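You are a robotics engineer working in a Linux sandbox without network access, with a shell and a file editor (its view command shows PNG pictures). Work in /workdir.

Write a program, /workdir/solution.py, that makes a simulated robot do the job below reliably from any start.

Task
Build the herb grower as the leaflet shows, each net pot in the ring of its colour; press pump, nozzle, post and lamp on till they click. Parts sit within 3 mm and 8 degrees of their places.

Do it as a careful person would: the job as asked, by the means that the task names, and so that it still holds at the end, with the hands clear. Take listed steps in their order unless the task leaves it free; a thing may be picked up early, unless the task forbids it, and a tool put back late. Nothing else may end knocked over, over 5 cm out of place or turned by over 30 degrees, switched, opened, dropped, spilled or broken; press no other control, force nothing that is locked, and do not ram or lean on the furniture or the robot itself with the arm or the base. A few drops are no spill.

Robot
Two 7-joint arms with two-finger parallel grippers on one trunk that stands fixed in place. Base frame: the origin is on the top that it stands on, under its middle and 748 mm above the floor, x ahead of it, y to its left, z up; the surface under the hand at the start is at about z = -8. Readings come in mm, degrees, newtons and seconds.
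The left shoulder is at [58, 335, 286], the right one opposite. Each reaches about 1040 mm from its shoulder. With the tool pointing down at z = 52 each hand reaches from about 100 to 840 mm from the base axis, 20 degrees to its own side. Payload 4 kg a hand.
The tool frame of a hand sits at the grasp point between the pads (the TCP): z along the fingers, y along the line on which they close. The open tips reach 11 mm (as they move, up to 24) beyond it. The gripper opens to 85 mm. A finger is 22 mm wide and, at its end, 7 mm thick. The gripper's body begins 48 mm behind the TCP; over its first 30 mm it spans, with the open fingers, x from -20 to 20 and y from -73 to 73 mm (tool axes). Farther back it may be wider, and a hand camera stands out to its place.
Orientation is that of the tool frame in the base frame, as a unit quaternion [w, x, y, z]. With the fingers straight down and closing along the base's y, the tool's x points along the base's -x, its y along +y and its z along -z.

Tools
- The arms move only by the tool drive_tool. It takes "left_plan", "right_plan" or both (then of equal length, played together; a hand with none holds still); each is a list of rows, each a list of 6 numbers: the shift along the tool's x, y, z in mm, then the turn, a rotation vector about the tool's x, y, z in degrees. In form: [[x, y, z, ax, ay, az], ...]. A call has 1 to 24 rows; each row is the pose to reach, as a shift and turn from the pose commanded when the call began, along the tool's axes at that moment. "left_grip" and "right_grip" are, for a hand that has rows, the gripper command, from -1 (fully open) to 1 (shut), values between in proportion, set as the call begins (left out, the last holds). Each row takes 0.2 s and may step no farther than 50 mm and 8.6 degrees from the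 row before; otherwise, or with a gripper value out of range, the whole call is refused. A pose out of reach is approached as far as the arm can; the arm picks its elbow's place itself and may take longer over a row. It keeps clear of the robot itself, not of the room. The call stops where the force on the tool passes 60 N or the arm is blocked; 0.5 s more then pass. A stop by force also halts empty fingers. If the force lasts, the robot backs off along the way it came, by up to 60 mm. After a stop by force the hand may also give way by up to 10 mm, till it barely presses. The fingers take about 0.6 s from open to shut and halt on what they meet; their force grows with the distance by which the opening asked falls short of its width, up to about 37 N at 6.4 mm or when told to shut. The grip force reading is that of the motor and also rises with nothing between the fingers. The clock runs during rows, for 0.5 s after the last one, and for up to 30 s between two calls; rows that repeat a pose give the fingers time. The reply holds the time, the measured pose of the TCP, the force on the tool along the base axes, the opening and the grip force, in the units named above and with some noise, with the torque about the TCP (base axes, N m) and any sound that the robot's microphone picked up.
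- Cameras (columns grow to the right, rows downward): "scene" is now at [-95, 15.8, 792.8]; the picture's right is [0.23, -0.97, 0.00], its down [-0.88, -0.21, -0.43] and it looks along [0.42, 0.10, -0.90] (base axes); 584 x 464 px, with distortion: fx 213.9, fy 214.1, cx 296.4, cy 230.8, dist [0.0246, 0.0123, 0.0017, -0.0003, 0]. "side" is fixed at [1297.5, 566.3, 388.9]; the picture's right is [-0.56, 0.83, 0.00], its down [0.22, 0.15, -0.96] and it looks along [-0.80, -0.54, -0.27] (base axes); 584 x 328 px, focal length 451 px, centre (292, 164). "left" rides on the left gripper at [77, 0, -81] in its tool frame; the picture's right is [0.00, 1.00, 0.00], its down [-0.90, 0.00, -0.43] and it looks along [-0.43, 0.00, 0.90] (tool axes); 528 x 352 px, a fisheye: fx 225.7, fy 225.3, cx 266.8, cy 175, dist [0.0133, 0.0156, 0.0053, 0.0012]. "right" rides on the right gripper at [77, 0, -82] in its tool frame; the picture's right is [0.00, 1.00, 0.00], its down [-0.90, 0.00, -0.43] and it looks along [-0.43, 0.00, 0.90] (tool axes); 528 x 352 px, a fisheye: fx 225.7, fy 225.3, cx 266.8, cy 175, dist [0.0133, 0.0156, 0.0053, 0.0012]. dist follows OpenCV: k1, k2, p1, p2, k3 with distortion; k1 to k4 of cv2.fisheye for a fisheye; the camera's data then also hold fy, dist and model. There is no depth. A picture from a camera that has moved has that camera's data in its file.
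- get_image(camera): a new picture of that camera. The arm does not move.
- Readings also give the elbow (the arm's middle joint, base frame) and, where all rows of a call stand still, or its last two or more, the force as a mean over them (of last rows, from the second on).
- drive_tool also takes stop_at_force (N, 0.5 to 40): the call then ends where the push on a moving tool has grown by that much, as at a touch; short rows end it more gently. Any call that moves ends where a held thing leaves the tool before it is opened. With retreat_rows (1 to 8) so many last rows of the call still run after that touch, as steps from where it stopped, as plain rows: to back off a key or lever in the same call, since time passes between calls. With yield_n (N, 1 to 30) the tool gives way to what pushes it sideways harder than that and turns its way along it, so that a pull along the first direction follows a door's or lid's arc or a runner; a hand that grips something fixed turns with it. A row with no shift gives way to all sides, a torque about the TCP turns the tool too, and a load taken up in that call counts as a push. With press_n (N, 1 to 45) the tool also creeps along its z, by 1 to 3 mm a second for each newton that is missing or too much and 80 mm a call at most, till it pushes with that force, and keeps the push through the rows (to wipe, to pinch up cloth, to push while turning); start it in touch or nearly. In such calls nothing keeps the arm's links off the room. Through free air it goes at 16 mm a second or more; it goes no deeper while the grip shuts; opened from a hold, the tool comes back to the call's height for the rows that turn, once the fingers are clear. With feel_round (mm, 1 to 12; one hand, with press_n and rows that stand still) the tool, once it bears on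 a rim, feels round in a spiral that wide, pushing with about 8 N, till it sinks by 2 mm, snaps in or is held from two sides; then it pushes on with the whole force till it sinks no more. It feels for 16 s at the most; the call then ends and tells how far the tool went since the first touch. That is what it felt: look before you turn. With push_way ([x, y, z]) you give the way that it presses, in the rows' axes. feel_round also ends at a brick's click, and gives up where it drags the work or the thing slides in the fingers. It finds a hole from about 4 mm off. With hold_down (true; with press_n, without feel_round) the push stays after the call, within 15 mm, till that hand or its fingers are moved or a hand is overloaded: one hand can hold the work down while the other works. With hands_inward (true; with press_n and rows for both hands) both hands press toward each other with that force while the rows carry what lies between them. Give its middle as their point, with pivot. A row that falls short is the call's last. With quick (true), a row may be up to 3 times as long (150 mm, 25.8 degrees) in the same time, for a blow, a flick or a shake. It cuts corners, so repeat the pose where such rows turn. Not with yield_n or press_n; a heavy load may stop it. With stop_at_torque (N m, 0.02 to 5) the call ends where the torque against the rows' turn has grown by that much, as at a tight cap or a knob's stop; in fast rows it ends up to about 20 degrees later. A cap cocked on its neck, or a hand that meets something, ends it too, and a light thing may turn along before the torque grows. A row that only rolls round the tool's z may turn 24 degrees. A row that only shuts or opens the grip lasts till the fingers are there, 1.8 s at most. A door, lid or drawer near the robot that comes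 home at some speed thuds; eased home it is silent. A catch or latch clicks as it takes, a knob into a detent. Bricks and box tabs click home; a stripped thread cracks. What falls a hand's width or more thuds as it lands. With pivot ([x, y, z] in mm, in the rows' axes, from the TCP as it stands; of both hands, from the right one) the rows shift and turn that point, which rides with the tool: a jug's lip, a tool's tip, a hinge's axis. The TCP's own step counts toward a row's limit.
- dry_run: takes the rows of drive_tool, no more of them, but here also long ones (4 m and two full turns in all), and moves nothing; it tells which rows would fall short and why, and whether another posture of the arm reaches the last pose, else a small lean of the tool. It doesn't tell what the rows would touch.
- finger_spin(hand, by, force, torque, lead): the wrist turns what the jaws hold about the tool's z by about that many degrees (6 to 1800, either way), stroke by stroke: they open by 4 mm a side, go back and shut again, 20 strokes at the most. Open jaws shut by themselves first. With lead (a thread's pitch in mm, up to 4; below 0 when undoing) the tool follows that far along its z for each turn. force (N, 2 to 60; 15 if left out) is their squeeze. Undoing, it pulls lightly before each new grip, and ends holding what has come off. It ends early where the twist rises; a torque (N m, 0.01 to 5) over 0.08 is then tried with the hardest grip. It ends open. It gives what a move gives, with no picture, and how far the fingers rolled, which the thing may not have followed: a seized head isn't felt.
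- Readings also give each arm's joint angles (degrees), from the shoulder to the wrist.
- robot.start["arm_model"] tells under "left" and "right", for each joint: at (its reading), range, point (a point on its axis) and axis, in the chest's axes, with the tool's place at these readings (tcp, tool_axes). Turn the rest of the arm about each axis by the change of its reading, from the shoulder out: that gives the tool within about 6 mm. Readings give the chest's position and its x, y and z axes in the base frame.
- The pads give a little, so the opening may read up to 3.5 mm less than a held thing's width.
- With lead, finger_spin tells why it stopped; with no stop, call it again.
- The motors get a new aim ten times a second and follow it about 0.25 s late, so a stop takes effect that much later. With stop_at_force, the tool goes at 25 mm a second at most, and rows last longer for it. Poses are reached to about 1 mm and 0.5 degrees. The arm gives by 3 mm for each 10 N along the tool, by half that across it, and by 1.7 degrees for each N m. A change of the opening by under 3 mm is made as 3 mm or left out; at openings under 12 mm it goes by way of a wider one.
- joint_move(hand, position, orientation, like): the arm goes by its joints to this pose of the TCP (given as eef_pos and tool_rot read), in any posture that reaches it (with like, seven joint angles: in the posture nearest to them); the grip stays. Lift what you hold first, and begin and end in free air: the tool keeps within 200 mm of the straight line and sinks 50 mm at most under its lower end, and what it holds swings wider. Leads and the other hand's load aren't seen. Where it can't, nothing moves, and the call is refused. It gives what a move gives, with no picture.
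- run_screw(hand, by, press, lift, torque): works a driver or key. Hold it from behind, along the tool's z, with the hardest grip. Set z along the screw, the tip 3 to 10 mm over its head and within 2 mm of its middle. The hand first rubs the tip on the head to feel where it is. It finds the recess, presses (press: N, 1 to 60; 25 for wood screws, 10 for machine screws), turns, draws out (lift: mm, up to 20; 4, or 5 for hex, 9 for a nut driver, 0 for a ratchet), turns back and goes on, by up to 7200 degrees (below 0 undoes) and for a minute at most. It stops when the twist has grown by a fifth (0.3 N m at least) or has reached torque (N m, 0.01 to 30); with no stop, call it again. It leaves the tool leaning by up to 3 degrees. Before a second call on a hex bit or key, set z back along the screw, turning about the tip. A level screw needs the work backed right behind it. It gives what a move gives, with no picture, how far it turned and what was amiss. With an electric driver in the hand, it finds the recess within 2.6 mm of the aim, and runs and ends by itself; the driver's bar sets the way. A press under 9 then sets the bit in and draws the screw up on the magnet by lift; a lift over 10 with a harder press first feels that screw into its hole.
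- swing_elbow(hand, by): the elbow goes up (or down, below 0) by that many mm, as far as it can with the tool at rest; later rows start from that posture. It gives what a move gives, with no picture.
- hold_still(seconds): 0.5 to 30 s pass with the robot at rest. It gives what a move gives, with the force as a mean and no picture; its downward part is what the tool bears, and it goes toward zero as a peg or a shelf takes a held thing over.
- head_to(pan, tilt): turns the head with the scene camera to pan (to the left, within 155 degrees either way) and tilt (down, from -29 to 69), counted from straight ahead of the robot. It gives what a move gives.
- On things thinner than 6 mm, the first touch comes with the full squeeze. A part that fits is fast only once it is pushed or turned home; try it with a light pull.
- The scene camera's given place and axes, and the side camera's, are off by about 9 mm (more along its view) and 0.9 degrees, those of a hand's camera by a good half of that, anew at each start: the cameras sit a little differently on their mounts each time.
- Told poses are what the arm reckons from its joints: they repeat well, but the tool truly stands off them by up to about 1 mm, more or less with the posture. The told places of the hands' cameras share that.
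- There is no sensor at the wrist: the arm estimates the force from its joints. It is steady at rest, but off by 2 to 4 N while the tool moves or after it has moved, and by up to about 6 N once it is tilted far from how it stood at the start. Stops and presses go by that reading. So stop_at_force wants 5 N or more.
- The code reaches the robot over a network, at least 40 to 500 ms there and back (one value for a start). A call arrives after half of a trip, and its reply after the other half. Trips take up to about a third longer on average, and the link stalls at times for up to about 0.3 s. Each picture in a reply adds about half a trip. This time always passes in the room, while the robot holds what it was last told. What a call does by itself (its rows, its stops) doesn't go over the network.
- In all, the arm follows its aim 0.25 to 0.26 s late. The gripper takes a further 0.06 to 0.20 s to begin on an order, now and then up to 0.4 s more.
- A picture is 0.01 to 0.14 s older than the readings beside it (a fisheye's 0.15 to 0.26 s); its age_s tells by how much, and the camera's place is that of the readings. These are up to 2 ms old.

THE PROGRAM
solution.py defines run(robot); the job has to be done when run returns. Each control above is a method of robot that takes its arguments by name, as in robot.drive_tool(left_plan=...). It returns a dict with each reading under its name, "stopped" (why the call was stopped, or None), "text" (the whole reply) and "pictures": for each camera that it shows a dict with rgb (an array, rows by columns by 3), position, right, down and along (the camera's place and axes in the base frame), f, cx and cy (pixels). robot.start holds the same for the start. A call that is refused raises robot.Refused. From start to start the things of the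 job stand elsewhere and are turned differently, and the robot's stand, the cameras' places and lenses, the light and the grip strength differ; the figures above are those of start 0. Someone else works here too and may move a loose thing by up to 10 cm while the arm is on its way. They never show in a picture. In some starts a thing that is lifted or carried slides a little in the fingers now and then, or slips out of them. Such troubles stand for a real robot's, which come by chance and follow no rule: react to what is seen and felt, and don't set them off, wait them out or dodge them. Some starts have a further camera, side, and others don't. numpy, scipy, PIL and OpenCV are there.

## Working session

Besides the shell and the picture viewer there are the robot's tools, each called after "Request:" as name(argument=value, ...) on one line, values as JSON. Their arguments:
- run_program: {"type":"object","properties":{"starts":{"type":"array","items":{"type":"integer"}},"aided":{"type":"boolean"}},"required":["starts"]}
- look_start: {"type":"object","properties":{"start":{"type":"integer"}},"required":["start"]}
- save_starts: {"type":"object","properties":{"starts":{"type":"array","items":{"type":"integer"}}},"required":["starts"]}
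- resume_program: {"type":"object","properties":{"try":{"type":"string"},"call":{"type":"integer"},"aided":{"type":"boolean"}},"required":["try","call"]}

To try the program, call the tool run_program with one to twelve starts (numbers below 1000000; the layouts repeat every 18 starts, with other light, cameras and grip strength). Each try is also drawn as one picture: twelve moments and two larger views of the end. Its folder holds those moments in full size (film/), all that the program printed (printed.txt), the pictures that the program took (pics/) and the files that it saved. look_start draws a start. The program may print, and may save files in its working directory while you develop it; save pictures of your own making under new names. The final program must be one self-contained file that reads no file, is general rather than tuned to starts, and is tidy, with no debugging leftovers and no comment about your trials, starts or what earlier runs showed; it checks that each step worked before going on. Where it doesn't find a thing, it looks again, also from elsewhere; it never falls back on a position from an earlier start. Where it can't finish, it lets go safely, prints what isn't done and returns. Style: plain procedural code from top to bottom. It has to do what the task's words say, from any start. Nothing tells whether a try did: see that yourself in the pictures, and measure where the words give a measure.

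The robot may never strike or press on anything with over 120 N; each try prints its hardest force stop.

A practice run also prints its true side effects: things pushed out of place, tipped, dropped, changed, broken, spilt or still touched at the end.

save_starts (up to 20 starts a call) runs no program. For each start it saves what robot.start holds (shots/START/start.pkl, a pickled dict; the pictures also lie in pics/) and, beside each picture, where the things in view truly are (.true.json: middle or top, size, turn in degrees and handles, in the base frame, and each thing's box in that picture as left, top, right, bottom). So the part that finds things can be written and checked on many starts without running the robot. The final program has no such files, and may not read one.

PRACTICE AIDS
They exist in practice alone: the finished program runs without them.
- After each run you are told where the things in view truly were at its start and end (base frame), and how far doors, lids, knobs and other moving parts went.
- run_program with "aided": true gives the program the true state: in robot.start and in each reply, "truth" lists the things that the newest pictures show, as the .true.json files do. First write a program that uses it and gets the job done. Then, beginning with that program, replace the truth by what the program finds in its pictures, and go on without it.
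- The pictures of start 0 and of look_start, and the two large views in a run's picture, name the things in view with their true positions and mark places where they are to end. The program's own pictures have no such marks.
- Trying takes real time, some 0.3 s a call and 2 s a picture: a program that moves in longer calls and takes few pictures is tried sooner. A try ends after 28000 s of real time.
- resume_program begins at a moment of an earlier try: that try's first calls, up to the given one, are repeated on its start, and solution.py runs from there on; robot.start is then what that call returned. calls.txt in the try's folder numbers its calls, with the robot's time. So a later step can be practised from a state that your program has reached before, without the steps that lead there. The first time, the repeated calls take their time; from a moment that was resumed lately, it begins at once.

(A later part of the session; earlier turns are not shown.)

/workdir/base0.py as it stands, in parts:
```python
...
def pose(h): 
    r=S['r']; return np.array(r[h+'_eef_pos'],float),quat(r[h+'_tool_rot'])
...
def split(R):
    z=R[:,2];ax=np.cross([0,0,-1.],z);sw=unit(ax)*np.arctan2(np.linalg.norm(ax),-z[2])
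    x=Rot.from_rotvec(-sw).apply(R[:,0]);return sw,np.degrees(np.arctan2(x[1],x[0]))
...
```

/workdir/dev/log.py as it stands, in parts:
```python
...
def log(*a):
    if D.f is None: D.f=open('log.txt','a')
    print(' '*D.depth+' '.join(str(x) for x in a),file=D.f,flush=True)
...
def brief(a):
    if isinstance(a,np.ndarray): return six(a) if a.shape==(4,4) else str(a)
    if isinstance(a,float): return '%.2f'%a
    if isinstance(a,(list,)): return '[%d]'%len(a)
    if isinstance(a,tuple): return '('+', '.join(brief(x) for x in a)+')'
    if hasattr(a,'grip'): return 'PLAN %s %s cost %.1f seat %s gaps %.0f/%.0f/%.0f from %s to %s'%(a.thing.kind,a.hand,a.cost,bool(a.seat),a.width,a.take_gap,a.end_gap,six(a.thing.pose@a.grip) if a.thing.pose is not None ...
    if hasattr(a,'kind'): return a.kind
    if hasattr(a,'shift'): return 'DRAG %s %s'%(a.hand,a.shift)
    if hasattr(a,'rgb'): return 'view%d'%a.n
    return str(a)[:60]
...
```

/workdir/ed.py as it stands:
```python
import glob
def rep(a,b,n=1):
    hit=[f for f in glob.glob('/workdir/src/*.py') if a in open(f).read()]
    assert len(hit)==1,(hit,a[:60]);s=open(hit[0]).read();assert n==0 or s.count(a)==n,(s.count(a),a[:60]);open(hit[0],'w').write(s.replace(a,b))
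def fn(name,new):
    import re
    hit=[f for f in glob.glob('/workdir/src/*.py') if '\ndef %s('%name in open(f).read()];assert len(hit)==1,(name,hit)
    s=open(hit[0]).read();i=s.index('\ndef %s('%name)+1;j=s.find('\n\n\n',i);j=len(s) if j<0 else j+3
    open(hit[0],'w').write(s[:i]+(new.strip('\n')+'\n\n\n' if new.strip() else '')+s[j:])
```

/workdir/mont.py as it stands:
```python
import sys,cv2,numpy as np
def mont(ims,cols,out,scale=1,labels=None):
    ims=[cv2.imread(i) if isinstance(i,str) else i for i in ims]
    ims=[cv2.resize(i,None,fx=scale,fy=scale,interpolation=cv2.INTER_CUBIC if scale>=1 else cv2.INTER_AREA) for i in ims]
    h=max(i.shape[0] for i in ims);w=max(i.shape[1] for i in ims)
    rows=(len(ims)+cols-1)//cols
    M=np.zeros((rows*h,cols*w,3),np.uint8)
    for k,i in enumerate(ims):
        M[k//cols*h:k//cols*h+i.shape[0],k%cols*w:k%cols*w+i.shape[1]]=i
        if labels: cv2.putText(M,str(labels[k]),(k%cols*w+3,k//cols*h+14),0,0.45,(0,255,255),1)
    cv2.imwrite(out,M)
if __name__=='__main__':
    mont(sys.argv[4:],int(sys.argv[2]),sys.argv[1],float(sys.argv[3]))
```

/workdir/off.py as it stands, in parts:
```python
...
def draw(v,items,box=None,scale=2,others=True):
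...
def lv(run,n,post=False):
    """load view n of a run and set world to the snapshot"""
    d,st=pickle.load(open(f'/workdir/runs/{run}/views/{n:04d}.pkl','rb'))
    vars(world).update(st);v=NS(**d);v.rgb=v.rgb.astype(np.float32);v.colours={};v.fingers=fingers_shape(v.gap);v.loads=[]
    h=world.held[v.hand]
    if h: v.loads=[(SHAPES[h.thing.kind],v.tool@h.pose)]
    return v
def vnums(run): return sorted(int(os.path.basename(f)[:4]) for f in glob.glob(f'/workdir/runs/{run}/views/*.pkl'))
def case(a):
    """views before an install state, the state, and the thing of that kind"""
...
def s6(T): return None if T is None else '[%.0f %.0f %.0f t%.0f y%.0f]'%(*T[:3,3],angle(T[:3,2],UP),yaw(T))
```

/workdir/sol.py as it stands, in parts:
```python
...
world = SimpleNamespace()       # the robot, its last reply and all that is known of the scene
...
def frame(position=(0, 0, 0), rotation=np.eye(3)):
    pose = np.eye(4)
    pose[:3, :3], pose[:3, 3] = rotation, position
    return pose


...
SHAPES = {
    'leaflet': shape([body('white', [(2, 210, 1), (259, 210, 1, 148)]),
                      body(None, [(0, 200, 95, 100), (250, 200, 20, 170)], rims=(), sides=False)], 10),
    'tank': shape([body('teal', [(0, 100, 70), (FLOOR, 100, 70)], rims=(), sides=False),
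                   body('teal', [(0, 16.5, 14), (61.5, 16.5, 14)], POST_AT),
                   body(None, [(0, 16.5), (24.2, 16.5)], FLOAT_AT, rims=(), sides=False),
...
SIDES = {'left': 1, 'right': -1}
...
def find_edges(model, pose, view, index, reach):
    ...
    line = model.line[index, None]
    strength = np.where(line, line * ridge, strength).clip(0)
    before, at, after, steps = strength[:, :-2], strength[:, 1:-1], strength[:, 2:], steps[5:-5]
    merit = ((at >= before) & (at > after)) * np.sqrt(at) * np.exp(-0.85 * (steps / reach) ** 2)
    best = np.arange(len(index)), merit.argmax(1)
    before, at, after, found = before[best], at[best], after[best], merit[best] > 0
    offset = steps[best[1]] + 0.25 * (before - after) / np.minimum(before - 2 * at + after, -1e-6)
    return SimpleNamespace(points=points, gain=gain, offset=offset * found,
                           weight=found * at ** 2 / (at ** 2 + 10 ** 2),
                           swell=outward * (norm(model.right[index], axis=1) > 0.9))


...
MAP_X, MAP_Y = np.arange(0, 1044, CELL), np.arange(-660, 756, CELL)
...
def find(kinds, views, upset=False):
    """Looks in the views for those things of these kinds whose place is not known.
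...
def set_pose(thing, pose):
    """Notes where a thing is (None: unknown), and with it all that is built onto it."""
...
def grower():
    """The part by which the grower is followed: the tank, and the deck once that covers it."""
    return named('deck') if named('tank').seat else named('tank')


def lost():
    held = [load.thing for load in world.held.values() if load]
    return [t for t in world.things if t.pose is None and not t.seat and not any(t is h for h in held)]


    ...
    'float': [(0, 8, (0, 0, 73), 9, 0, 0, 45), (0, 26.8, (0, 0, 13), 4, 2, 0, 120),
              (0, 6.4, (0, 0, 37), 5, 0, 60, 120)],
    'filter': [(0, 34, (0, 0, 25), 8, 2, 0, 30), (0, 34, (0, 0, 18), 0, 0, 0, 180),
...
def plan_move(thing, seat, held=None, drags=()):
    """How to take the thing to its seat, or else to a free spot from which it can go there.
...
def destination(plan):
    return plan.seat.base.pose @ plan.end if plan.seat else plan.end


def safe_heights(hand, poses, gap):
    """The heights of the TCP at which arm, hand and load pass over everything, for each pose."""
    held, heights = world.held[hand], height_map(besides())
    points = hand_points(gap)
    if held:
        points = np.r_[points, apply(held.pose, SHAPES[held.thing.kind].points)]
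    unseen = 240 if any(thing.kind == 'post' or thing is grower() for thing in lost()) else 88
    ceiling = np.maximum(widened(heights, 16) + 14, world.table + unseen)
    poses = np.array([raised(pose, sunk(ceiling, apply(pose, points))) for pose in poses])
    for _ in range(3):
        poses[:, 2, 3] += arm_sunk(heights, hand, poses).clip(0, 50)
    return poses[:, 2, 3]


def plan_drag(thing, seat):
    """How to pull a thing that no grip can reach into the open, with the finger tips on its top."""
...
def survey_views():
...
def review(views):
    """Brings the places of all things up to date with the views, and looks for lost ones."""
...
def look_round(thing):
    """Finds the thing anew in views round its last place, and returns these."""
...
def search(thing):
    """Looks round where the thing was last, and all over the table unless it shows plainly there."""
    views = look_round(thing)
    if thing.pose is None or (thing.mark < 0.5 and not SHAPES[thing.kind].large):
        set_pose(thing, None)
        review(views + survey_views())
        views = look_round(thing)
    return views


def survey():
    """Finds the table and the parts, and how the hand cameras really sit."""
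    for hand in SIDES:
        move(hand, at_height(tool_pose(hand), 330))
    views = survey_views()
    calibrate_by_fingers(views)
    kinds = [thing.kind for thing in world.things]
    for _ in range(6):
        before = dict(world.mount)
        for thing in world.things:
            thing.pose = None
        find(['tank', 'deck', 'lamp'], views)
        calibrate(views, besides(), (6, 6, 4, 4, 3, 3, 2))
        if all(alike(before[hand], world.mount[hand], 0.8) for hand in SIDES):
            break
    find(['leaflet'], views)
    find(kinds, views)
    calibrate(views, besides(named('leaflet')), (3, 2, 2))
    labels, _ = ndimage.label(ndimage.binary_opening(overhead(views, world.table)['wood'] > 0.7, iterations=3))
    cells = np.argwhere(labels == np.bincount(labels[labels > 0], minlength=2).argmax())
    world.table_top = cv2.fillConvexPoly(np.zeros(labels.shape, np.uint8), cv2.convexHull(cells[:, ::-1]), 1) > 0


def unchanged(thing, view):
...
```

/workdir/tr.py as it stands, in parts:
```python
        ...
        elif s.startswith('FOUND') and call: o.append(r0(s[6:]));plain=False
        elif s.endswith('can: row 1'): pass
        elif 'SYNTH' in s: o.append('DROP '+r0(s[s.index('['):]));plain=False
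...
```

```bash
cd /workdir && sed -i "s/elif s.endswith('can: row 1'): pass/elif 'out of reach' in s: pass/" tr.py && for s in 2; do echo "## $s"; python tr.py 019_$s | cut -c1-300; done
```

```text
## 2
37 pump: R c0.5 w42 [414 19 31 y84]>seat; DROP [420 10 84 y-10]; HEARD thud; <put False; >search pump; pump 52% [413 3 -3 y-3] v4
85 nozzle: R c0.0 w28 [653 -79 35 y2]>seat; DROP [652 -79 51 y0]; <take False; >search nozzle; nozzle 70% [652 -79 -4 y2] v4
103 nozzle: R c0.3 w28 [652 -79 35 y2]>seat; >press_with_tips
176 filter: R c1.6 w34 [492 171 36 y0]>seat; >search tank
206 deck: R c0.0 w10 [300 216 34 y111]>seat; DROP [375 96 172 y164]; <put False; >search deck; tank 30% [558 -130 -4 y96] v4; deck 78% [393 99 8 |-4 -4 y145] v4
229 deck: R c1.2 w10 [389 101 46 |-4 -4 y55]>seat; >search deck
259 purple pot: R c0.0 w35 [646 -298 55 y16]>seat; >search purple pot; purple pot 69% [580 -328 -3 |-1 0 y0] v4; <take False
314 green pot: L c2.4 w35 [630 326 57 |-12 -9 y-54]>seat; DROP [595 -168 97 y6]; <put False; >search green pot; green pot 59% [594 -176 68 |54 -14 y129] v4
372 pellet: R c0.7 w23 [710 -290 61 y-3]>seat; DROP [710 -290 84 y16]; HEARD thud, thud; <take False; >search pellet; pellet 41% [497 -71 30 |-42 -8 y44] v4; pellet 31% None v19; pellet 24% None v4
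459 pellet: R c0.6 w23 [691 -132 61 y130]>seat; DROP [692 -132 73 y0]; <take False; >search pellet; pellet 65% [687 -114 7 |6 -90 y-176] v4; pellet 30% None v4
496 pellet: R c11.4 w23 [654 -116 29 |-1 0 y4]>[369 198 30 |-2 0 y90]; >search pellet; pellet 73% [370 231 7 |90 0 y-91] v4; pellet 18% None v4
521 pellet: R c8.7 w23 [370 183 22 |45 0 y90]>[353 204 44 |0 -45 y180]; >untwist; #REFUSED; <put False
535 pellet: R c11.2 w23 hand>[378 189 43 |40 23 y-60]; >untwist; #REFUSED; <put False
540 pellet: R c11.2 w23 hand>[382 375 44 |22 -38 y-150]; >untwist; #REFUSED
552 pellet: R c3.1 w23 [392 378 63 |19 -11 y60]>seat; >untwist
574 pellet: >search pellet; pellet 23% None v4; pellet 29% None v19; pellet 24% None v4
631 pellet: >search pellet; pellet 23% None v4; leaflet 47% [377 -165 -4 y97] v19; pellet 23% None v19; pellet 21% None v4
689 pellet: >search pellet; pellet 26% None v4; pellet 23% None v19; pellet 26% None v4
747 pellet: >search pellet; pellet 26% None v4; pellet 27% None v19; pellet 27% None v4
804 pellet: >search pellet; pellet 24% None v4; pellet 46% [-30 55 66 |16 59 y151] v19; pellet 40% [6 380 48 |45 19 y-139] v4
860 pellet: >search pellet; pellet 52% [17 -68 76 |-4 82 y3] v4
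874 pellet: >search pellet; pellet 41% [98 -268 -1 |-44 -21 y172] v4; pellet 44% [84 -282 13 |-36 -30 y-157] v19; pellet 51% [7 -48 97 |22 31 y153] v4
928 pellet: >search pellet; pellet 19% None v4; pellet 19% None v19; pellet 13% None v4; STOP GAVE UP pellet
1031 dome: R c0.8 w42 [520 22 24 y81]>seat; DROP [550 -63 118 y-48]; HEARD thud; <put False; >search dome; pellet 24% None v4; dome 55% [685 -44 -4 |5 -4 y2] v4
1052 dome: R c1.4 w42 [682 -46 24 |5 -4 y52]>seat; load 0.61 d[1,0,0] r[0,-9,0]
1070 cap: R c1.1 w34 [646 4 29 y70]>seat; DROP [593 -126 104 y-43]; HEARD thud; <put False; >search cap; cap 66% [633 -55 12 |-85 28 y82] v4; pellet 24% None v4
1092 cap: >drag; >search cap; STOP row 2 (left hand): the arm was blocked (arm near the robot's body); cap 42% [16 -20 22 |93 -5 y-93] v4; pellet 28% None v4; cap 47% [12 -40 84 |-66 0 y120] v19; pellet 26% None v19; cap 37% None v4; pellet 30% None v4
1150 cap: >search cap; cap 34% None v4; pellet 30% None v4; cap 65% [633 -55 12 |-87 26 y73] v19; pellet 21% None v19; cap 73% [633 -54 12 |-86 28 y64] v4; pellet 24% None v4
1203 cap: >drag; >search cap; cap 83% [655 -24 -13 |3 -1 y-2] v4; pellet 28% None v4
1219 cap: R c1.4 w34 [654 -26 22 |3 -1 y18]>seat; >search deck; pellet 25% None v4
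1248 post: R c6.9 w26 [508 82 25 y9]>[449 112 111 |45 78 y150]; DROP [391 78 105 |-5 78 y86]; HEARD thud; <put False; >search post; post 68% [417 -28 6 |-19 88 y99] v4; pellet 56% [44 44 87 |-19 61 y-128] v4
1272 post: >drag; >search post; post 72% [406 -17 5 |-18 88 y101] v4
1293 post: >drag; >search post; post 66% [404 0 5 |-17 88 y103] v4
1355 lamp: L c4.3 w25 [493 277 26 y10]>seat; DROP [480 -56 220 y97]; HEARD thud; <put False; >search lamp; lamp 74% [559 -8 -4 y98] v4; <sits_right cap False 0.21 0.27; cap 72% [606 -134 61 |0 -1 y-39] v4
1396 lamp: >drag; >search lamp; lamp 70% [573 1 -3 |0 1 y101] v4
1417 lamp: >drag; >search lamp; lamp 76% [626 26 -4 y91] v4
1454 lamp: R c1.3 w25 [449 119 26 y-30]>seat; END calls 1482 clock 3397.5 real 4534 cpu 865
```

```bash
cd /workdir && for s in 9; do echo "## $s"; python tr.py 019_$s | cut -c1-260; done
```

```text
## 9
36 pump: R c2.3 w42 [382 218 28 y107]>seat; DROP [383 216 71 y-162]; <take False; >search pump; pump 68% [382 218 -6 |0 1 y-158] v4
56 pump: R c1.9 w42 [382 218 30 |0 1 y112]>seat; >press_with_tips
95 nozzle: L c0.5 w28 [592 157 32 y0]>seat; DROP [494 88 81 |0 -1 y2]; <put False; >search nozzle; nozzle 34% None v4; nozzle 52% [493 87 34 |-2 3 y103] v19; nozzle 82% [495 88 40 |0 -4 y101] v4
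189 float: L c0.3 w8 [473 334 81 y-61]>seat; <take False
191 float: L c0.3 w8 [473 335 81 y-71]>seat; DROP [453 79 81 y73]; <put False; >search float; float 78% [463 37 -2 y7] v4
229 filter: L c0.8 w34 [613 399 33 y10]>seat; >search tank
259 deck: L c2.0 w10 [297 431 33 |-7 13 y29]>seat; >search deck; deck 88% [304 500 -6 y-62] v4; <take False
271 deck: L c1.9 w10 [308 502 33 |-4 7 y28]>seat; retry; >search deck
311 purple pot: L c0.3 w35 [644 29 52 y-12]>seat; DROP [525 26 82 y-13]; <put False; >search purple pot; purple pot 76% [505 22 66 y0] v4
423 pellet: L c0.0 w23 [511 342 58 y-24]>seat; DROP [511 341 48 y-3]; <take False; >search pellet; pellet 73% [545 377 21 |-90 2 y127] v4
442 pellet: R c0.5 w23 [583 -88 58 y23]>seat; DROP [478 90 103 y-36]; <put False; >search pellet; pellet 77% [492 110 78 |-87 -21 y103] v4
464 pellet: >drag; >search pellet; deck 71% [493 117 55 y103] v4; pellet 74% [488 141 77 |-87 -22 y103] v4
486 pellet: >drag; >search pellet; pellet 72% [480 155 78 |-87 -22 y105] v4
503 pellet: >drag; >search pellet; pellet 74% [476 185 77 |-87 -22 y106] v4
670 cap: L c0.8 w34 [619 214 26 y-50]>seat; DROP [618 216 81 y0]; HEARD thud; <put False; >search cap; cap 78% [666 290 -14 |1 0 y-8] v4
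689 cap: L c0.9 w34 [666 289 19 |1 0 y-108]>seat; >search deck
737 post: R c0.5 w26 [543 -93 168 y60]>seat; DROP [476 9 115 y-53]; <put False; >search post; post 74% [542 10 4 |90 -1 y1] v4
804 lamp: L c1.9 w25 [439 447 23 y9]>seat; load 0.77 d[0,0,4] r[0,-1,0]; DROP [410 112 235 y104]; <put False; >search lamp; STOP row 9 (left hand): the held thing left the tool; deck 19% None v4; lamp 14% None v4; deck 23% None v19; lamp 19% None v19; deck 39%
875 dome: >drag; >search dome; deck 34% None v4; lamp 23% None v4; dome 26% None v4; deck 45% [427 99 54 y-17] v19; lamp 29% None v19; <sits_right cap False 0.17 0.20; <sits_right pellet False 0.18 0.23; cap 62% [376 58 86 |-1 0 y94] v19; pellet 62% [820 -533 
937 red pot: >search red pot; lamp 25% None v4; red pot 8% None v4; lamp 25% None v19; red pot 10% None v19; lamp 31% None v4; red pot 8% None v4
992 red pot: >search red pot; lamp 26% None v4; red pot 8% None v4; lamp 36% None v19; red pot 9% None v19; lamp 24% None v4; red pot 8% None v4
1046 red pot: >search red pot; lamp 27% None v4; red pot 8% None v4; lamp 28% None v19; red pot 10% None v19; lamp 31% None v4; red pot 8% None v4
1100 red pot: >search red pot; lamp 20% None v4; red pot 23% None v4; lamp 31% None v19; red pot 9% None v19; lamp 27% None v4; red pot 8% None v4
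1154 red pot: >search red pot; lamp 36% None v4; red pot 8% None v4; lamp 25% None v19; red pot 10% None v19; lamp 60% [462 142 162 |-2 -63 y-91] v4; red pot 8% None v4
1208 red pot: >search red pot; red pot 8% None v4; red pot 10% None v19; red pot 21% None v4
1262 red pot: >search red pot; red pot 23% None v4; red pot 17% None v19; red pot 8% None v4; STOP GAVE UP red pot
1317 cap: >drag; >search cap; cap 71% [383 44 59 |-1 -1 y12] v4; red pot 6% None v4
1334 cap: >drag; >search cap; cap 72% [384 44 59 y12] v4; red pot 7% None v4
1351 cap: >drag; >search cap; cap 72% [383 44 59 y12] v4; red pot 7% None v4
1366 cap: >drag; >search cap; cap 68% [383 44 59 |1 0 y12] v4; red pot 5% None v4
1381 cap: >drag; >search cap; cap 70% [384 44 59 |0 -1 y14] v4; red pot 7% None v4
1396 cap: >drag; >search cap; cap 76% [384 44 59 y12] v4; red pot 12% None v4; STOP GAVE UP cap
1412 lamp: >drag; >search lamp; deck 42% [427 85 55 y-20] v4; lamp 49% [463 124 162 |-7 -63 y-96] v4; red pot 26% None v4; dome 65% [494 98 69 |0 2 y-15] v4
1453 lamp: L c1.3 w25 [532 -89 23 y-60]>seat; END calls 1477 clock 3916.3 real 5617 cpu 1205
```

```bash
cd /workdir; grep -n "view" runs/019_start5/log.txt | sed -n '16,22p' | tr '\n' ' '; grep -n "view" runs/019_start30/log.txt | sed -n '16,22p' | tr '\n' ' '; grep -h REFUSED runs/019_*/log.txt | sort | uniq -c; python - <<'E'
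from off import *
ims=[];L=[]
for run in ('019_start5','019_start30'):
    for n in vnums(run)[17:21]:
        v=lv(run,n);ims.append(draw(v,[],(114,30,414,290),1.3));L.append(f'{run} {n}')
mont(ims,4,'v/a.png',1,L)
E
```

```text
46: view 39 left 56: view 43 left 69: view 51 left 71: view 53 left 73: view 55 left 75: view 57 left 94: view 60 right 44: view 39 right 52: view 42 right 68: view 52 right 70: view 54 right 72: view 56 right 74: view 58 right 89: view 61 right       3   #REFUSED joint_move it found no way there; nothing moved
```

View /workdir/v/a.png

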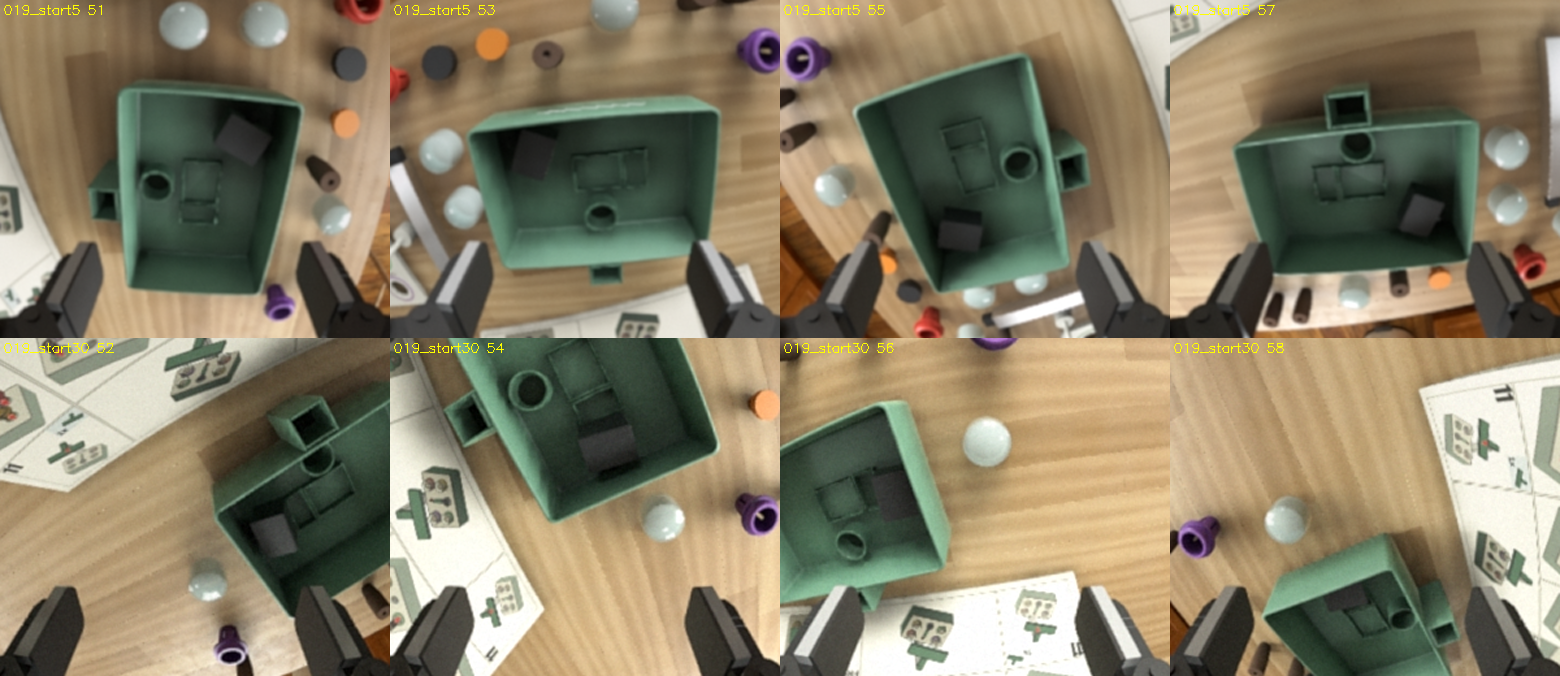

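```bash
cd /workdir && cat t14.py; cat sc.py; ls runs/019_start5/states runs/019_start30/states | tr '\n' ' '
```

```text
from off import *
import re
# replay searches: t14.py run:state:kind ...
ims=[];L=[]
for a in sys.argv[1:]:
    run,n,kind=a.split(':');run=run.replace('_','_start');n=int(n)
    t,_=case(a);old=t.pose
    sts=sorted(int(f[-8:-4]) for f in glob.glob(f'runs/{run}/states/*.pkl'));p=max([0]+[s for s in sts if s<n])
    blk=open(f'runs/{run}/log.txt').read().split(f' call {p} ')[1].split('=====')[0];blk=blk[blk.find('>search'):] if '>search' in blk else blk
    ns=[int(x) for x in re.findall(r'view (\d+) ',blk)];ns=ns if '>search' in blk else ns[-4:]
    st=dict(vars(world));vs=[lv(run,x) for x in ns];vars(world).update(st)
    t.seat=None;t.pose=None;t.last_pose=frame((500,0,90));t0=time.time()
    find([t.kind],vs,True)
    if t.pose is None: print(a,len(vs),'not found %.0fs'%(time.time()-t0));continue
    near=nearest_views(vs,middle(t),6)
    print(a,len(vs),'old %.2f new %.2f'%(match(t.kind,old,near,besides(t)) or 0,match(t.kind,t.pose,near,besides(t))),'tilt %.0f'%angle(t.pose[:3,2],UP),(middle(t)-apply(old,SHAPES[t.kind].centre)).round(),'%.0fs'%(time.time()-t0))
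    ims+=crops(t,near[:1]+near[2:3]);L+=[a[4:]]*2
mont(ims,8,'v/a.png',1,L)
import re,glob,sys,numpy as np,collections
S=collections.defaultdict(list)
for p in sys.argv[1:]:
  for f in glob.glob(f'runs/{p}*/log.txt'):
    for l in open(f):
        m=re.match(r'\s*<track (.*?) ([01]\.\d+) ',l)
        if m: S['track '+m[1].split()[-1]].append(float(m[2]))
        m=re.match(r'\s*<sits_right (.*?) (True|False) ([01]\.\d+) ([01]\.\d+)',l)
        if m: S['sits '+m[1].split()[-1]].append(float(m[3]));S['sits-loose '+m[1].split()[-1]].append(float(m[3])-float(m[4]))
for k in sorted(S): print(k,len(S[k]),np.percentile(S[k],[1,5,15,50,90]).round(2))
runs/019_start30/states: 0036.pkl 0100.pkl 0153.pkl 0206.pkl 0259.pkl 0310.pkl 0362.pkl 0414.pkl  runs/019_start5/states: 0037.pkl 0100.pkl 0151.pkl 0206.pkl 0259.pkl 0314.pkl 0370.pkl 0425.pkl 
```

```bash
cd /workdir && python lg.py 019_9 'lamp call 804' 42 8 | cut -c1-150
```

```text
 #810 l n23 [438.7 445.9 22.1 |-0.1 -0.2 y9.5] F [ 1.2 -0.6 0.2] gap 42.4/0
 view 811 left
 <track lamp 0.75 0.75 [435.3 445.9 -6.9 |0 0 y99.4] d[0 0.7 0 |0 0 y0.0]
 #812 l n1 [438.9 445.9 22.2 |0 -0.3 y9.4] F [ 1.4 -0.8 0.2] gap 24.8/34
 #813 l n6 [439.0 446.3 110.3 |-0.1 0 y9.4] F [ 1.2 -0.7 -2.8] gap 24.8/33
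<take True
 #814 l n12 [422.8 71.1 268.1 |0 0.2 y13.6] F [ 1.8 -0.1 -1.5] gap 24.8/33
 view 815 left
 <load left True 0.77 [418.5 70.3 236.0 |-0.3 1.5 y103.8] in tool d [-0.3 0.1 3.8] rot [ 0. -1. -0.3]
 <track post 0.68 0.68 [409.8 110.9 23.5 |-0.1 0.2 y103.9] d[0.4 -0.5 0 |0 0 y-0.1]
 #816 l n2 [413.6 112.5 267.6 |0.5 -1.0 y14.1] F [ 0.9 0. -1.8] gap 24.8/34
 STOP SYNTHETIC DROP lamp [410.0 112.0 235.4 |0.2 0.3 y104.4]
 #817 l n2 [414.8 111.2 269.0 |0.3 -1.5 y13.6] F [ 1.3 -0.9 -0.3] gap 50.0/0
 #818 l n1 [414.7 111.3 268.9 |0.3 -1.5 y13.6] F [ 1.3 -0.9 -0.3] gap 16.0/0
<put False
>search lamp
 #820 l n13 [451.1 161.4 224.7 |-0.2 0.1 y100.0] F [ 0.3 -1.3 -0.5] gap 84.8/0
 #821 1794.5s swing l n0 [451.5 161.0 224.7 |-0.2 0.1 y99.8] F [ 0.1 -1.9 -0.3] gap 84.8/0
 view 822 left
 #823 l n15 [498.0 121.4 193.6 |-0.7 0 y0.6] F [ 0.1 -2. 7. ] gap 86.3/4
 view 824 left
 #825 l n12 [472.2 93.5 225.9 |0.7 -0.2 y-62.6] F [ 1.6 0.4 -1.5] gap 85.3/0 STOP row 9 the held thing left the tool
 view 826 left
 #827 l n3 [471.9 93.1 243.0 |0.8 -0.1 y-62.6] F [ 1.5 -0.8 -0.2] gap 84.8/0
 #828 l n17 [419.9 121.2 194.6 |-0.1 -0.8 y-179.9] F [-2.5 -2.7 11. ] gap 86.3/5
 #829 1810.4s swing l n0 [419.7 121.5 193.1 |-0.3 -0.6 y179.9] F [-1. -3.6 8.3] gap 86.3/4
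 view 830 left
 <track deck 0.19 0.19 [492.0 130.9 55.0 |-0.1 0.2 y104.0] d[0 0 0 |0 0 y0.0]
 FOUND deck 19% v4
 FOUND lamp 14% v4
 #831 l n4 [419.8 122.5 240.6 |0 0 y180.0] F [ 1.6 -1.4 -0.6] gap 84.8/0
 #832 l n18 [400.7 540.4 330.2 |0 -0.3 y-49.9] F [ 1.4 -1.7 -0.9] gap 84.8/0
 #833 r n13 [470.1 -230.0 299.9 |3.3 3.6 y135.0] F [ 0.4 -1.1 -0.4] gap 85.3/0
 view 834 right
 #835 r n11 [559.8 -280.6 299.7 |14.5 -4.0 y74.8] F [-0.8 0.2 1.2] gap 85.3/0
 view 836 right
 #837 r n16 [429.9 -200.1 300.0 |-4.2 -24.5 y-9.8] F [ 2.7 -2.5 2.5] gap 85.3/0
 view 838 right
 #839 r n10 [540.3 -59.5 301.6 |-16.1 -11.5 y-55.0] F [-0.2 0. 0.7] gap 85.3/0
 view 840 right
 #841 r n11 [660.1 -121.0 299.7 |0 -20.1 y-0.2] F [1.4 0.5 0. ] gap 85.3/0
 view 842 right
(95 lines)
```

```bash
cd /workdir && grep -E '^ *#(81[0-9]|82[0-9]|830) ' runs/019_start1/log.txt | cut -c1-120; grep -E '^(8[0-3][0-9]) ' runs/019_start1/joints.txt; echo; grep -E '^ *#(52[0-9]|53[0-9]) |untwist' runs/019_start2/log.txt | cut -c1-120 | head -24;  grep -E '^(5[1-6][0-9]) ' runs/019_start2/joints.txt
```

```text
  #810 1685.9s drive l n15 [630.6 50.2 300.3 |-8.5 -18.1 y-24.9] F [-1.   0.3  0.3] gap 85.2/0  
  #812 1689.9s drive l n14 [479.8 20.6 299.9 |-30.0 -0.2 y-90.0] F [ 0.5 -0.4  1.9] gap 85.2/0  
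  #813 1691.0s swing l n0 [480.0 20.4 299.9 |-30.0 -0.2 y-90.0] F [-1.4  0.2  1.2] gap 85.2/0  
  #815 1712.5s drive l n17 [61.6 -17.2 262.8 |-0.2 0.1 y-0.0] F [ 1.   1.3 -0.6] gap 85.2/0  
  #817 1716.1s drive l n12 [30.5 -55.8 224.7 |0.2 -0.3 y-79.9] F [-1.   1.2 -0.5] gap 85.2/0  
  #819 1718.0s drive l n15 [20.1 -46.5 225.6 |-0.2 0.0 y-101.8] F [0.2 0.9 0.8] gap 85.2/0  
  #821 1719.4s drive l n19 [20.0 -46.5 225.5 |0.0 -0.0 y-101.7] F [0.2 0.8 0.8] gap 85.2/0  
 #823 1730.1s drive l n21 [20.0 -46.5 225.5 |0.0 -0.0 y-101.7] F [0.2 0.9 0.9] gap 85.2/0  
 #824 1732.1s drive l n21 [20.0 -46.5 225.5 |0.0 -0.0 y-101.7] F [0.2 0.9 0.8] gap 85.2/0  
 #825 1734.1s drive l n21 [20.0 -46.5 225.5 |0.0 -0.0 y-101.7] F [0.2 0.9 0.8] gap 85.2/0  
 #826 1736.1s drive l n21 [20.0 -46.5 225.5 |0.0 -0.0 y-101.7] F [0.2 0.9 0.9] gap 85.2/0  
 #827 1738.2s drive l n21 [20.0 -46.5 225.5 |0.0 -0.0 y-101.7] F [0.2 0.9 0.9] gap 85.2/0  
 #828 1740.1s drive l n21 [20.0 -46.5 225.5 |0.0 -0.0 y-101.6] F [0.2 0.9 0.8] gap 85.2/0  
 #829 1746.3s drive l n22 [707.0 140.8 89.2 |-0.1 0.1 y56.6] F [-1.4 -0.3 -1. ] gap 85.2/0  
800 left [-28.0, 22.2, 1.0, 82.1, -14.9, 81.4, 112.0]
802 left [-16.8, 37.7, 5.9, 59.1, -27.1, 74.1, 71.5]
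804 left [-3.1, -10.6, 8.3, 123.0, 1.3, 42.4, 0.8]
806 left [9.2, 29.9, -0.8, 72.8, 5.2, 52.6, -11.9]
808 left [38.5, 23.9, 16.8, 81.7, 14.0, 71.7, -82.4]
810 left [21.7, 32.0, -8.1, 67.9, 6.0, 60.6, -5.1]
812 left [-6.0, 26.2, -39.3, 88.3, -11.9, 56.4, 67.2]
813 left [-1.1, 24.5, -31.3, 88.4, -16.9, 57.4, 71.1]
815 left [96.2, 8.0, 7.7, 106.5, -1.3, 65.4, -87.9]
817 left [90.3, 16.1, -5.3, 103.8, 2.0, 60.4, -16.4]
819 left [87.7, 15.2, -10.3, 105.2, 3.2, 59.9, 2.5]
821 left [87.7, 15.2, -10.3, 105.1, 3.1, 59.9, 2.5]
823 left [87.7, 15.2, -10.3, 105.1, 3.1, 59.9, 2.5]
824 left [87.7, 15.2, -10.3, 105.1, 3.1, 59.9, 2.5]
825 left [87.7, 15.2, -10.3, 105.1, 3.1, 59.9, 2.5]
826 left [87.7, 15.2, -10.3, 105.1, 3.1, 59.9, 2.5]
827 left [87.7, 15.2, -10.3, 105.1, 3.1, 59.9, 2.5]
828 left [87.7, 15.2, -10.3, 105.1, 3.1, 59.9, 2.5]
829 left [26.4, 63.6, 32.2, 44.6, -29.4, 77.6, -60.4]
833 left [27.1, 68.2, 32.8, 48.7, -32.4, 70.0, -57.9]
837 left [39.0, 38.0, 17.0, 85.9, -12.0, 57.9, 4.4]

 #520 1092.8s swing r n0 [375.4 165.2 193.1 |-0.4 -0.4 y-79.9] F [-0.5  0.8 -0.2] gap 85.2/0  
 #522 1106.2s drive r n24 [370.7 181.4 111.9 |41.1 0.4 y73.0] F [-0.1  1.4  0.2] gap 85.2/0  
 #523 1107.7s drive r n4 [369.3 183.2 102.2 |45.5 0.6 y89.1] F [ 0.1  1.6 -0.1] gap 85.2/0  
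 #524 1111.2s swing r n0 [369.6 183.1 102.4 |45.6 0.6 y89.1] F [-0.2  1.3  0.2] gap 85.2/0  
 #526 1112.7s drive r n3 [371.3 183.3 97.3 |45.5 0.5 y89.8] F [-0.8  2.   1. ] gap 36.0/0  
 #527 1113.8s drive r n2 [370.0 183.2 96.9 |45.5 0.7 y89.8] F [-0.2  2.3  0.5] gap 36.0/0  
 #528 1117.8s drive r n17 [369.8 183.2 22.5 |45.5 0.7 y89.8] F [0.1 1.9 0.5] gap 36.0/0  
 #530 1119.4s drive r n1 [370.0 183.0 22.7 |45.2 0.7 y89.8] F [ 0.2  1.8 -0.3] gap 22.4/19  
 #531 1121.5s drive r n6 [370.1 182.7 111.7 |45.2 0.5 y89.8] F [-0.7  1.6 -1.4] gap 22.4/19  
 >untwist right
  #532 1124.0s drive r n9 [370.3 182.4 399.9 |45.2 0.5 y89.8] F [-0.8  1.6 -1.4] gap 22.4/19  
 <untwist None  
 #533 1128.5s drive r n21 [355.6 200.2 134.3 |7.9 -36.8 y163.8] F [-0.2 -1.2 -0.2] gap 22.4/18  
 #534 1129.4s swing r n0 [355.7 200.1 134.4 |8.0 -36.8 y163.8] F [-0.1 -1.1 -0.4] gap 22.4/19  
 >untwist right
  #536 1132.5s drive r n8 [355.8 199.5 399.6 |7.8 -36.8 y163.7] F [-0.9  0.4 -1.1] gap 22.4/19  
 <untwist None  
 #537 1138.4s drive r n24 [370.7 193.8 134.2 |28.7 2.3 y18.2] F [ 0.   1.7 -1.3] gap 22.4/18  
 #538 1139.9s drive r n14 [372.4 193.0 134.9 |31.8 7.7 y-2.7] F [ 0.7  0.8 -0.2] gap 22.4/18  
 #539 1140.9s swing r n0 [372.2 192.9 134.7 |31.8 7.7 y-2.7] F [ 0.8  1.  -0.2] gap 22.4/19  
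 >untwist right
 <untwist None  
 >untwist right
 <untwist None  
510 right [62.2, 57.8, 4.0, 65.0, -2.6, 58.7, 31.4]
513 right [54.6, 45.9, -18.9, 60.6, 13.9, 75.3, 108.2]
515 right [61.9, 54.2, 3.1, 41.3, -2.7, 84.8, 20.4]
517 right [63.9, 51.4, 19.5, 48.2, -15.3, 82.3, -49.3]
519 right [74.6, 45.7, 36.2, 65.0, -25.2, 76.7, -121.3]
520 right [63.7, 43.0, 12.5, 64.4, -8.3, 73.5, -132.0]
522 right [15.7, 49.8, -45.4, 106.4, 29.2, 5.1, 4.5]
524 right [42.5, 42.2, -0.6, 110.2, 79.4, -32.2, -41.2]
528 right [44.1, 52.8, 1.7, 109.9, 65.0, -37.0, -24.0]
532 right [54.9, 16.9, 16.4, 86.4, 131.6, -54.9, -109.6]
533 right [106.3, 50.1, 50.1, 94.3, 174.0, -28.7, -86.6]
534 right [106.3, 50.0, 50.0, 94.4, 173.9, -28.7, -86.6]
537 right [83.0, 50.2, 59.1, 95.1, 100.2, -64.2, -157.2]
538 right [80.7, 55.0, 64.4, 93.7, 93.5, -76.5, -175.0]
539 right [80.7, 55.0, 64.4, 93.7, 93.6, -76.4, -174.9]
542 right [104.8, 70.8, 81.1, 80.0, 98.8, -50.8, -48.9]
543 right [104.1, 69.8, 66.8, 68.1, 134.6, -35.2, -23.2]
544 right [97.3, 61.5, 44.8, 67.9, 171.2, -28.6, -46.4]
550 right [100.9, 72.9, 53.2, 69.9, 148.7, -22.2, -35.2]
554 right [-33.8, 12.1, -2.1, 86.5, 0.3, 81.2, 81.7]
555 right [61.8, 54.1, -3.6, 59.9, 5.9, 46.2, -7.6]
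559 right [64.4, 63.6, -3.1, 49.7, 6.4, 45.0, -8.5]
563 right [49.0, 39.9, 35.9, 85.8, -0.8, 54.4, -74.4]
564 right [43.6, 38.1, 26.6, 85.5, 6.4, 54.7, -80.6]
```

```bash
cd /workdir && python - <<'E'
from ed import *
rep("weight=found * at ** 2 / (at ** 2 + 10 ** 2),","weight=found * at ** 2 / (at ** 2 + (grey.mean(1) / 28).clip(4, 10) ** 2),")
rep("""cv2.convexHull(cells[:, ::-1]), 1) > 0
""","""cv2.convexHull(cells[:, ::-1]), 1) > 0
    world.table_top[MAP_X < 190] = False        # there the robot itself stands
""")
rep("unseen = 240 if any(thing.kind == 'post' or thing is grower() for thing in lost()) else 88","unseen = 240 if any(SHAPES[thing.kind].large for thing in lost()) else 88")
rep("""    views = look_round(thing)
    if thing.pose is None or (thing.mark < 0.5 and not SHAPES[thing.kind].large):
        set_pose(thing, None)
        review(views + survey_views())
        views = look_round(thing)
    return views
""","""    views = look_round(thing)
    if thing.pose is None or (thing.mark < 0.5 and not SHAPES[thing.kind].large):
        likeliest = thing.last_pose
        set_pose(thing, None)
        review(views + survey_views())
        views = look_round(thing)
        if thing.pose is None:
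            thing.last_pose = likeliest
    return views
""")
E
python - <<'E'
from off import *
import re
ims=[];L=[]
run='019_start1'
for lo in (700,770):
    for n in [k for k in vnums(run) if k>lo+3][:4]:
        v=lv(run,n);ims.append(draw(v,[],(134,40,394,260),1.5));L.append(f'{run} {n}')
run='019_start32'
for n in [k for k in vnums(run) if k>192][:4]:
    v=lv(run,n);ims.append(draw(v,[],(134,40,394,260),1.5));L.append(f'{run} {n}')
mont(ims,4,'v/b.png',1,L)
E
python t14.py 019_5:100:pump 019_30:100:pump 019_1:763:dome
```

```text
019_5:100:pump 23 old 0.38 new 0.43 tilt 1 [439. -94. -62.] 31s
019_30:100:pump 23 old 0.00 new 0.40 tilt 1 [ 476. -234.  -29.] 32s
019_1:763:dome 23 old 0.16 new 0.69 tilt 22 [14. 41. 16.] 18s
```

View /workdir/v/b.png

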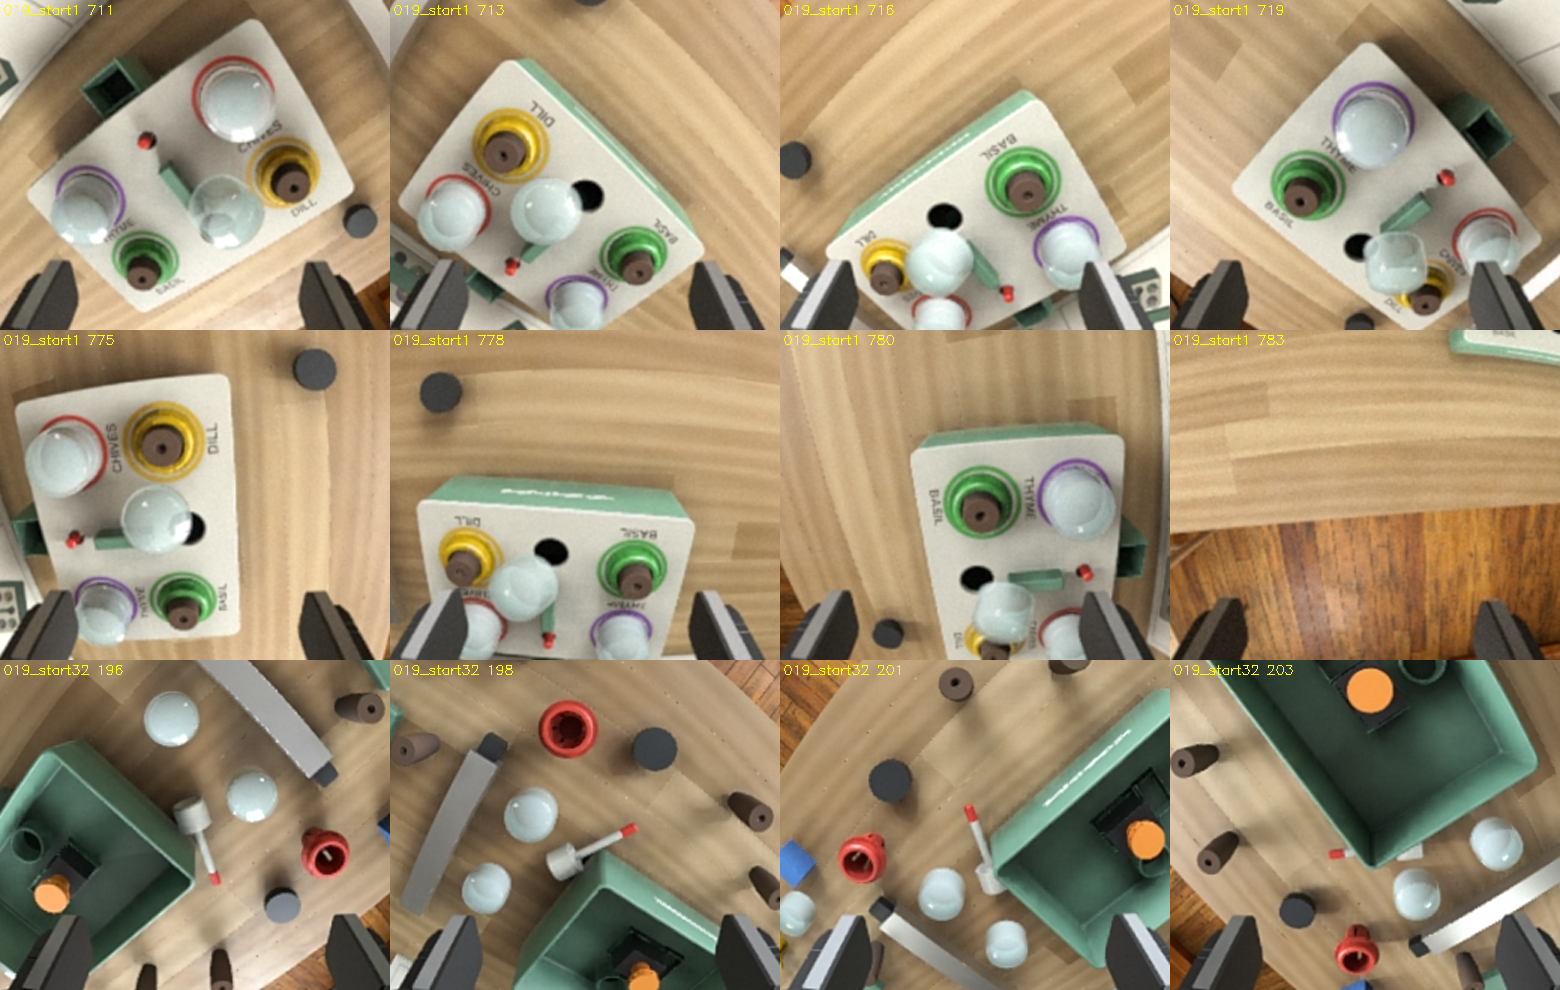

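View /workdir/v/a.png

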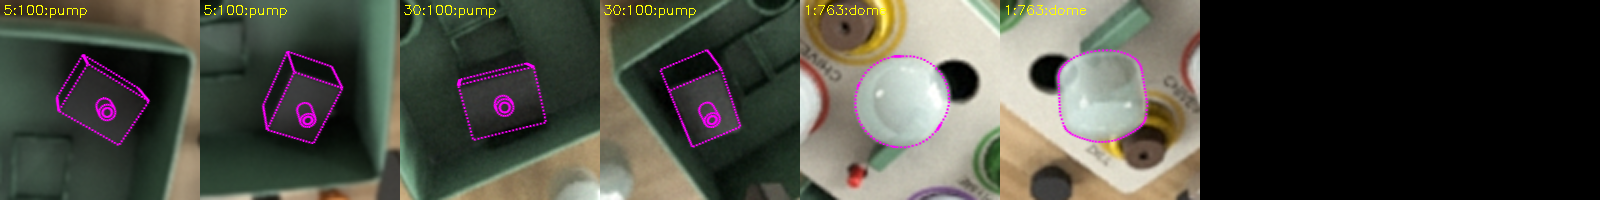

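```bash
cd /workdir && python - <<'E'
from ed import *
rep("""              (0, 6.4, (0, 0, 37), 5, 0, 60, 120)],""","""              (0, 6.4, (0, 0, 37), 5, 0, 60, 120), (0, 8, (0, 0, 72), 3, 0, 60, 120)],""")
E
cat > t20.py <<'E'
from off import *
import re
# replay search then plan: t20.py run:state:kind
def show(p):
    if p is None or isinstance(p,list): return None
    if hasattr(p,'shift'): return 'DRAG %s %s'%(p.hand,p.shift)
    return '%s c%.1f seat %s w%.0f from %s end %s'%(p.hand,p.cost,bool(p.seat),p.width,s6(p.thing.pose@p.grip),s6(destination(p)))
for a in sys.argv[1:]:
    run,n,kind=a.split(':');run=run.replace('_','_start');n=int(n)
    t,_=case(a)
    sts=sorted(int(f[-8:-4]) for f in glob.glob(f'runs/{run}/states/*.pkl'));p=max([0]+[s for s in sts if s<n])
    blk=open(f'runs/{run}/log.txt').read().split(f' call {p} ')[1].split('=====')[0];blk=blk[blk.find('>search'):]
    st=dict(vars(world));vs=[lv(run,int(x)) for x in re.findall(r'view (\d+) ',blk)];vars(world).update(st);world.table_top[MAP_X<190]=False
    t.seat=None;t.pose=None;t.last_pose=frame((500,0,90));world.failures={h:[] for h in SIDES}
    find([t.kind],vs,True);print(a,t.mark,s6(t.pose))
    if t.pose is None: continue
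    seat=next(s for s in world.steps if not s.done);pl=plan_move(t,seat);print('  ',show(pl) or show(plan_drag(t,seat)))
E
python t20.py 019_32:192:float 019_32:173:float 019_1:763:dome 019_5:100:pump 019_30:100:pump; cat t15.py | head -30
```

```text
019_32:192:float 0.7585768961995283 [598 174 5 t91 y54]
   right c8.6 seat False w8 from [634 99 22 t147 y125] end [321 -144 -9 t0 y110]
019_32:173:float 0.735705623913463 [607 174 6 t91 y167]
   right c8.3 seat False w8 from [645 100 23 t148 y124] end [321 -144 -9 t0 y110]
019_1:763:dome 0.6874282097044317 [475 55 73 t22 y-124]
   left c1.9 seat True w42 from [486 56 99 t158 y3] end [432 -5 69 t0 y-155]
019_5:100:pump 0.5394390924450148 [555 -78 1 t1 y160]
   DRAG right [-32.89 -11.97   0.  ]
019_30:100:pump 0.517105533186249 [487 -212 8 t1 y4]
   left c5.1 seat True w42 from [487 -210 43 t171 y-85] end [475 -141 2 t0 y105]
from off import *
rng=np.random.default_rng(0)
for run in [r for r in sorted(os.listdir('runs')) if r[:3] in('014','016','017') and r[-2:] not in('32','35')]:
    vs=surv(run)[:15];M=dict(world.mount)
    if run[-2:]=='25': M['left']=nudged(frame(),np.r_[-9.7,2,8.9,np.radians([-.2,-.1,0])])
    cams=[v.told@M[v.hand] for v in vs];o=[];t0=time.time()
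    for i in range(3):
        P={h:nudged(frame(),rng.normal(size=6)*(6,6,10,.006,.006,.006)) for h in SIDES}
        for v,c in zip(vs,cams): v.told=c@inv(P[v.hand])
        calibrate_by_fingers(vs);o+=[apart(P[h],world.mount[h]) for h in SIDES]
    print(run,*[six(m)[:3].round() for m in M.values()],np.round(o,1),'%.0fs'%(time.time()-t0))
```

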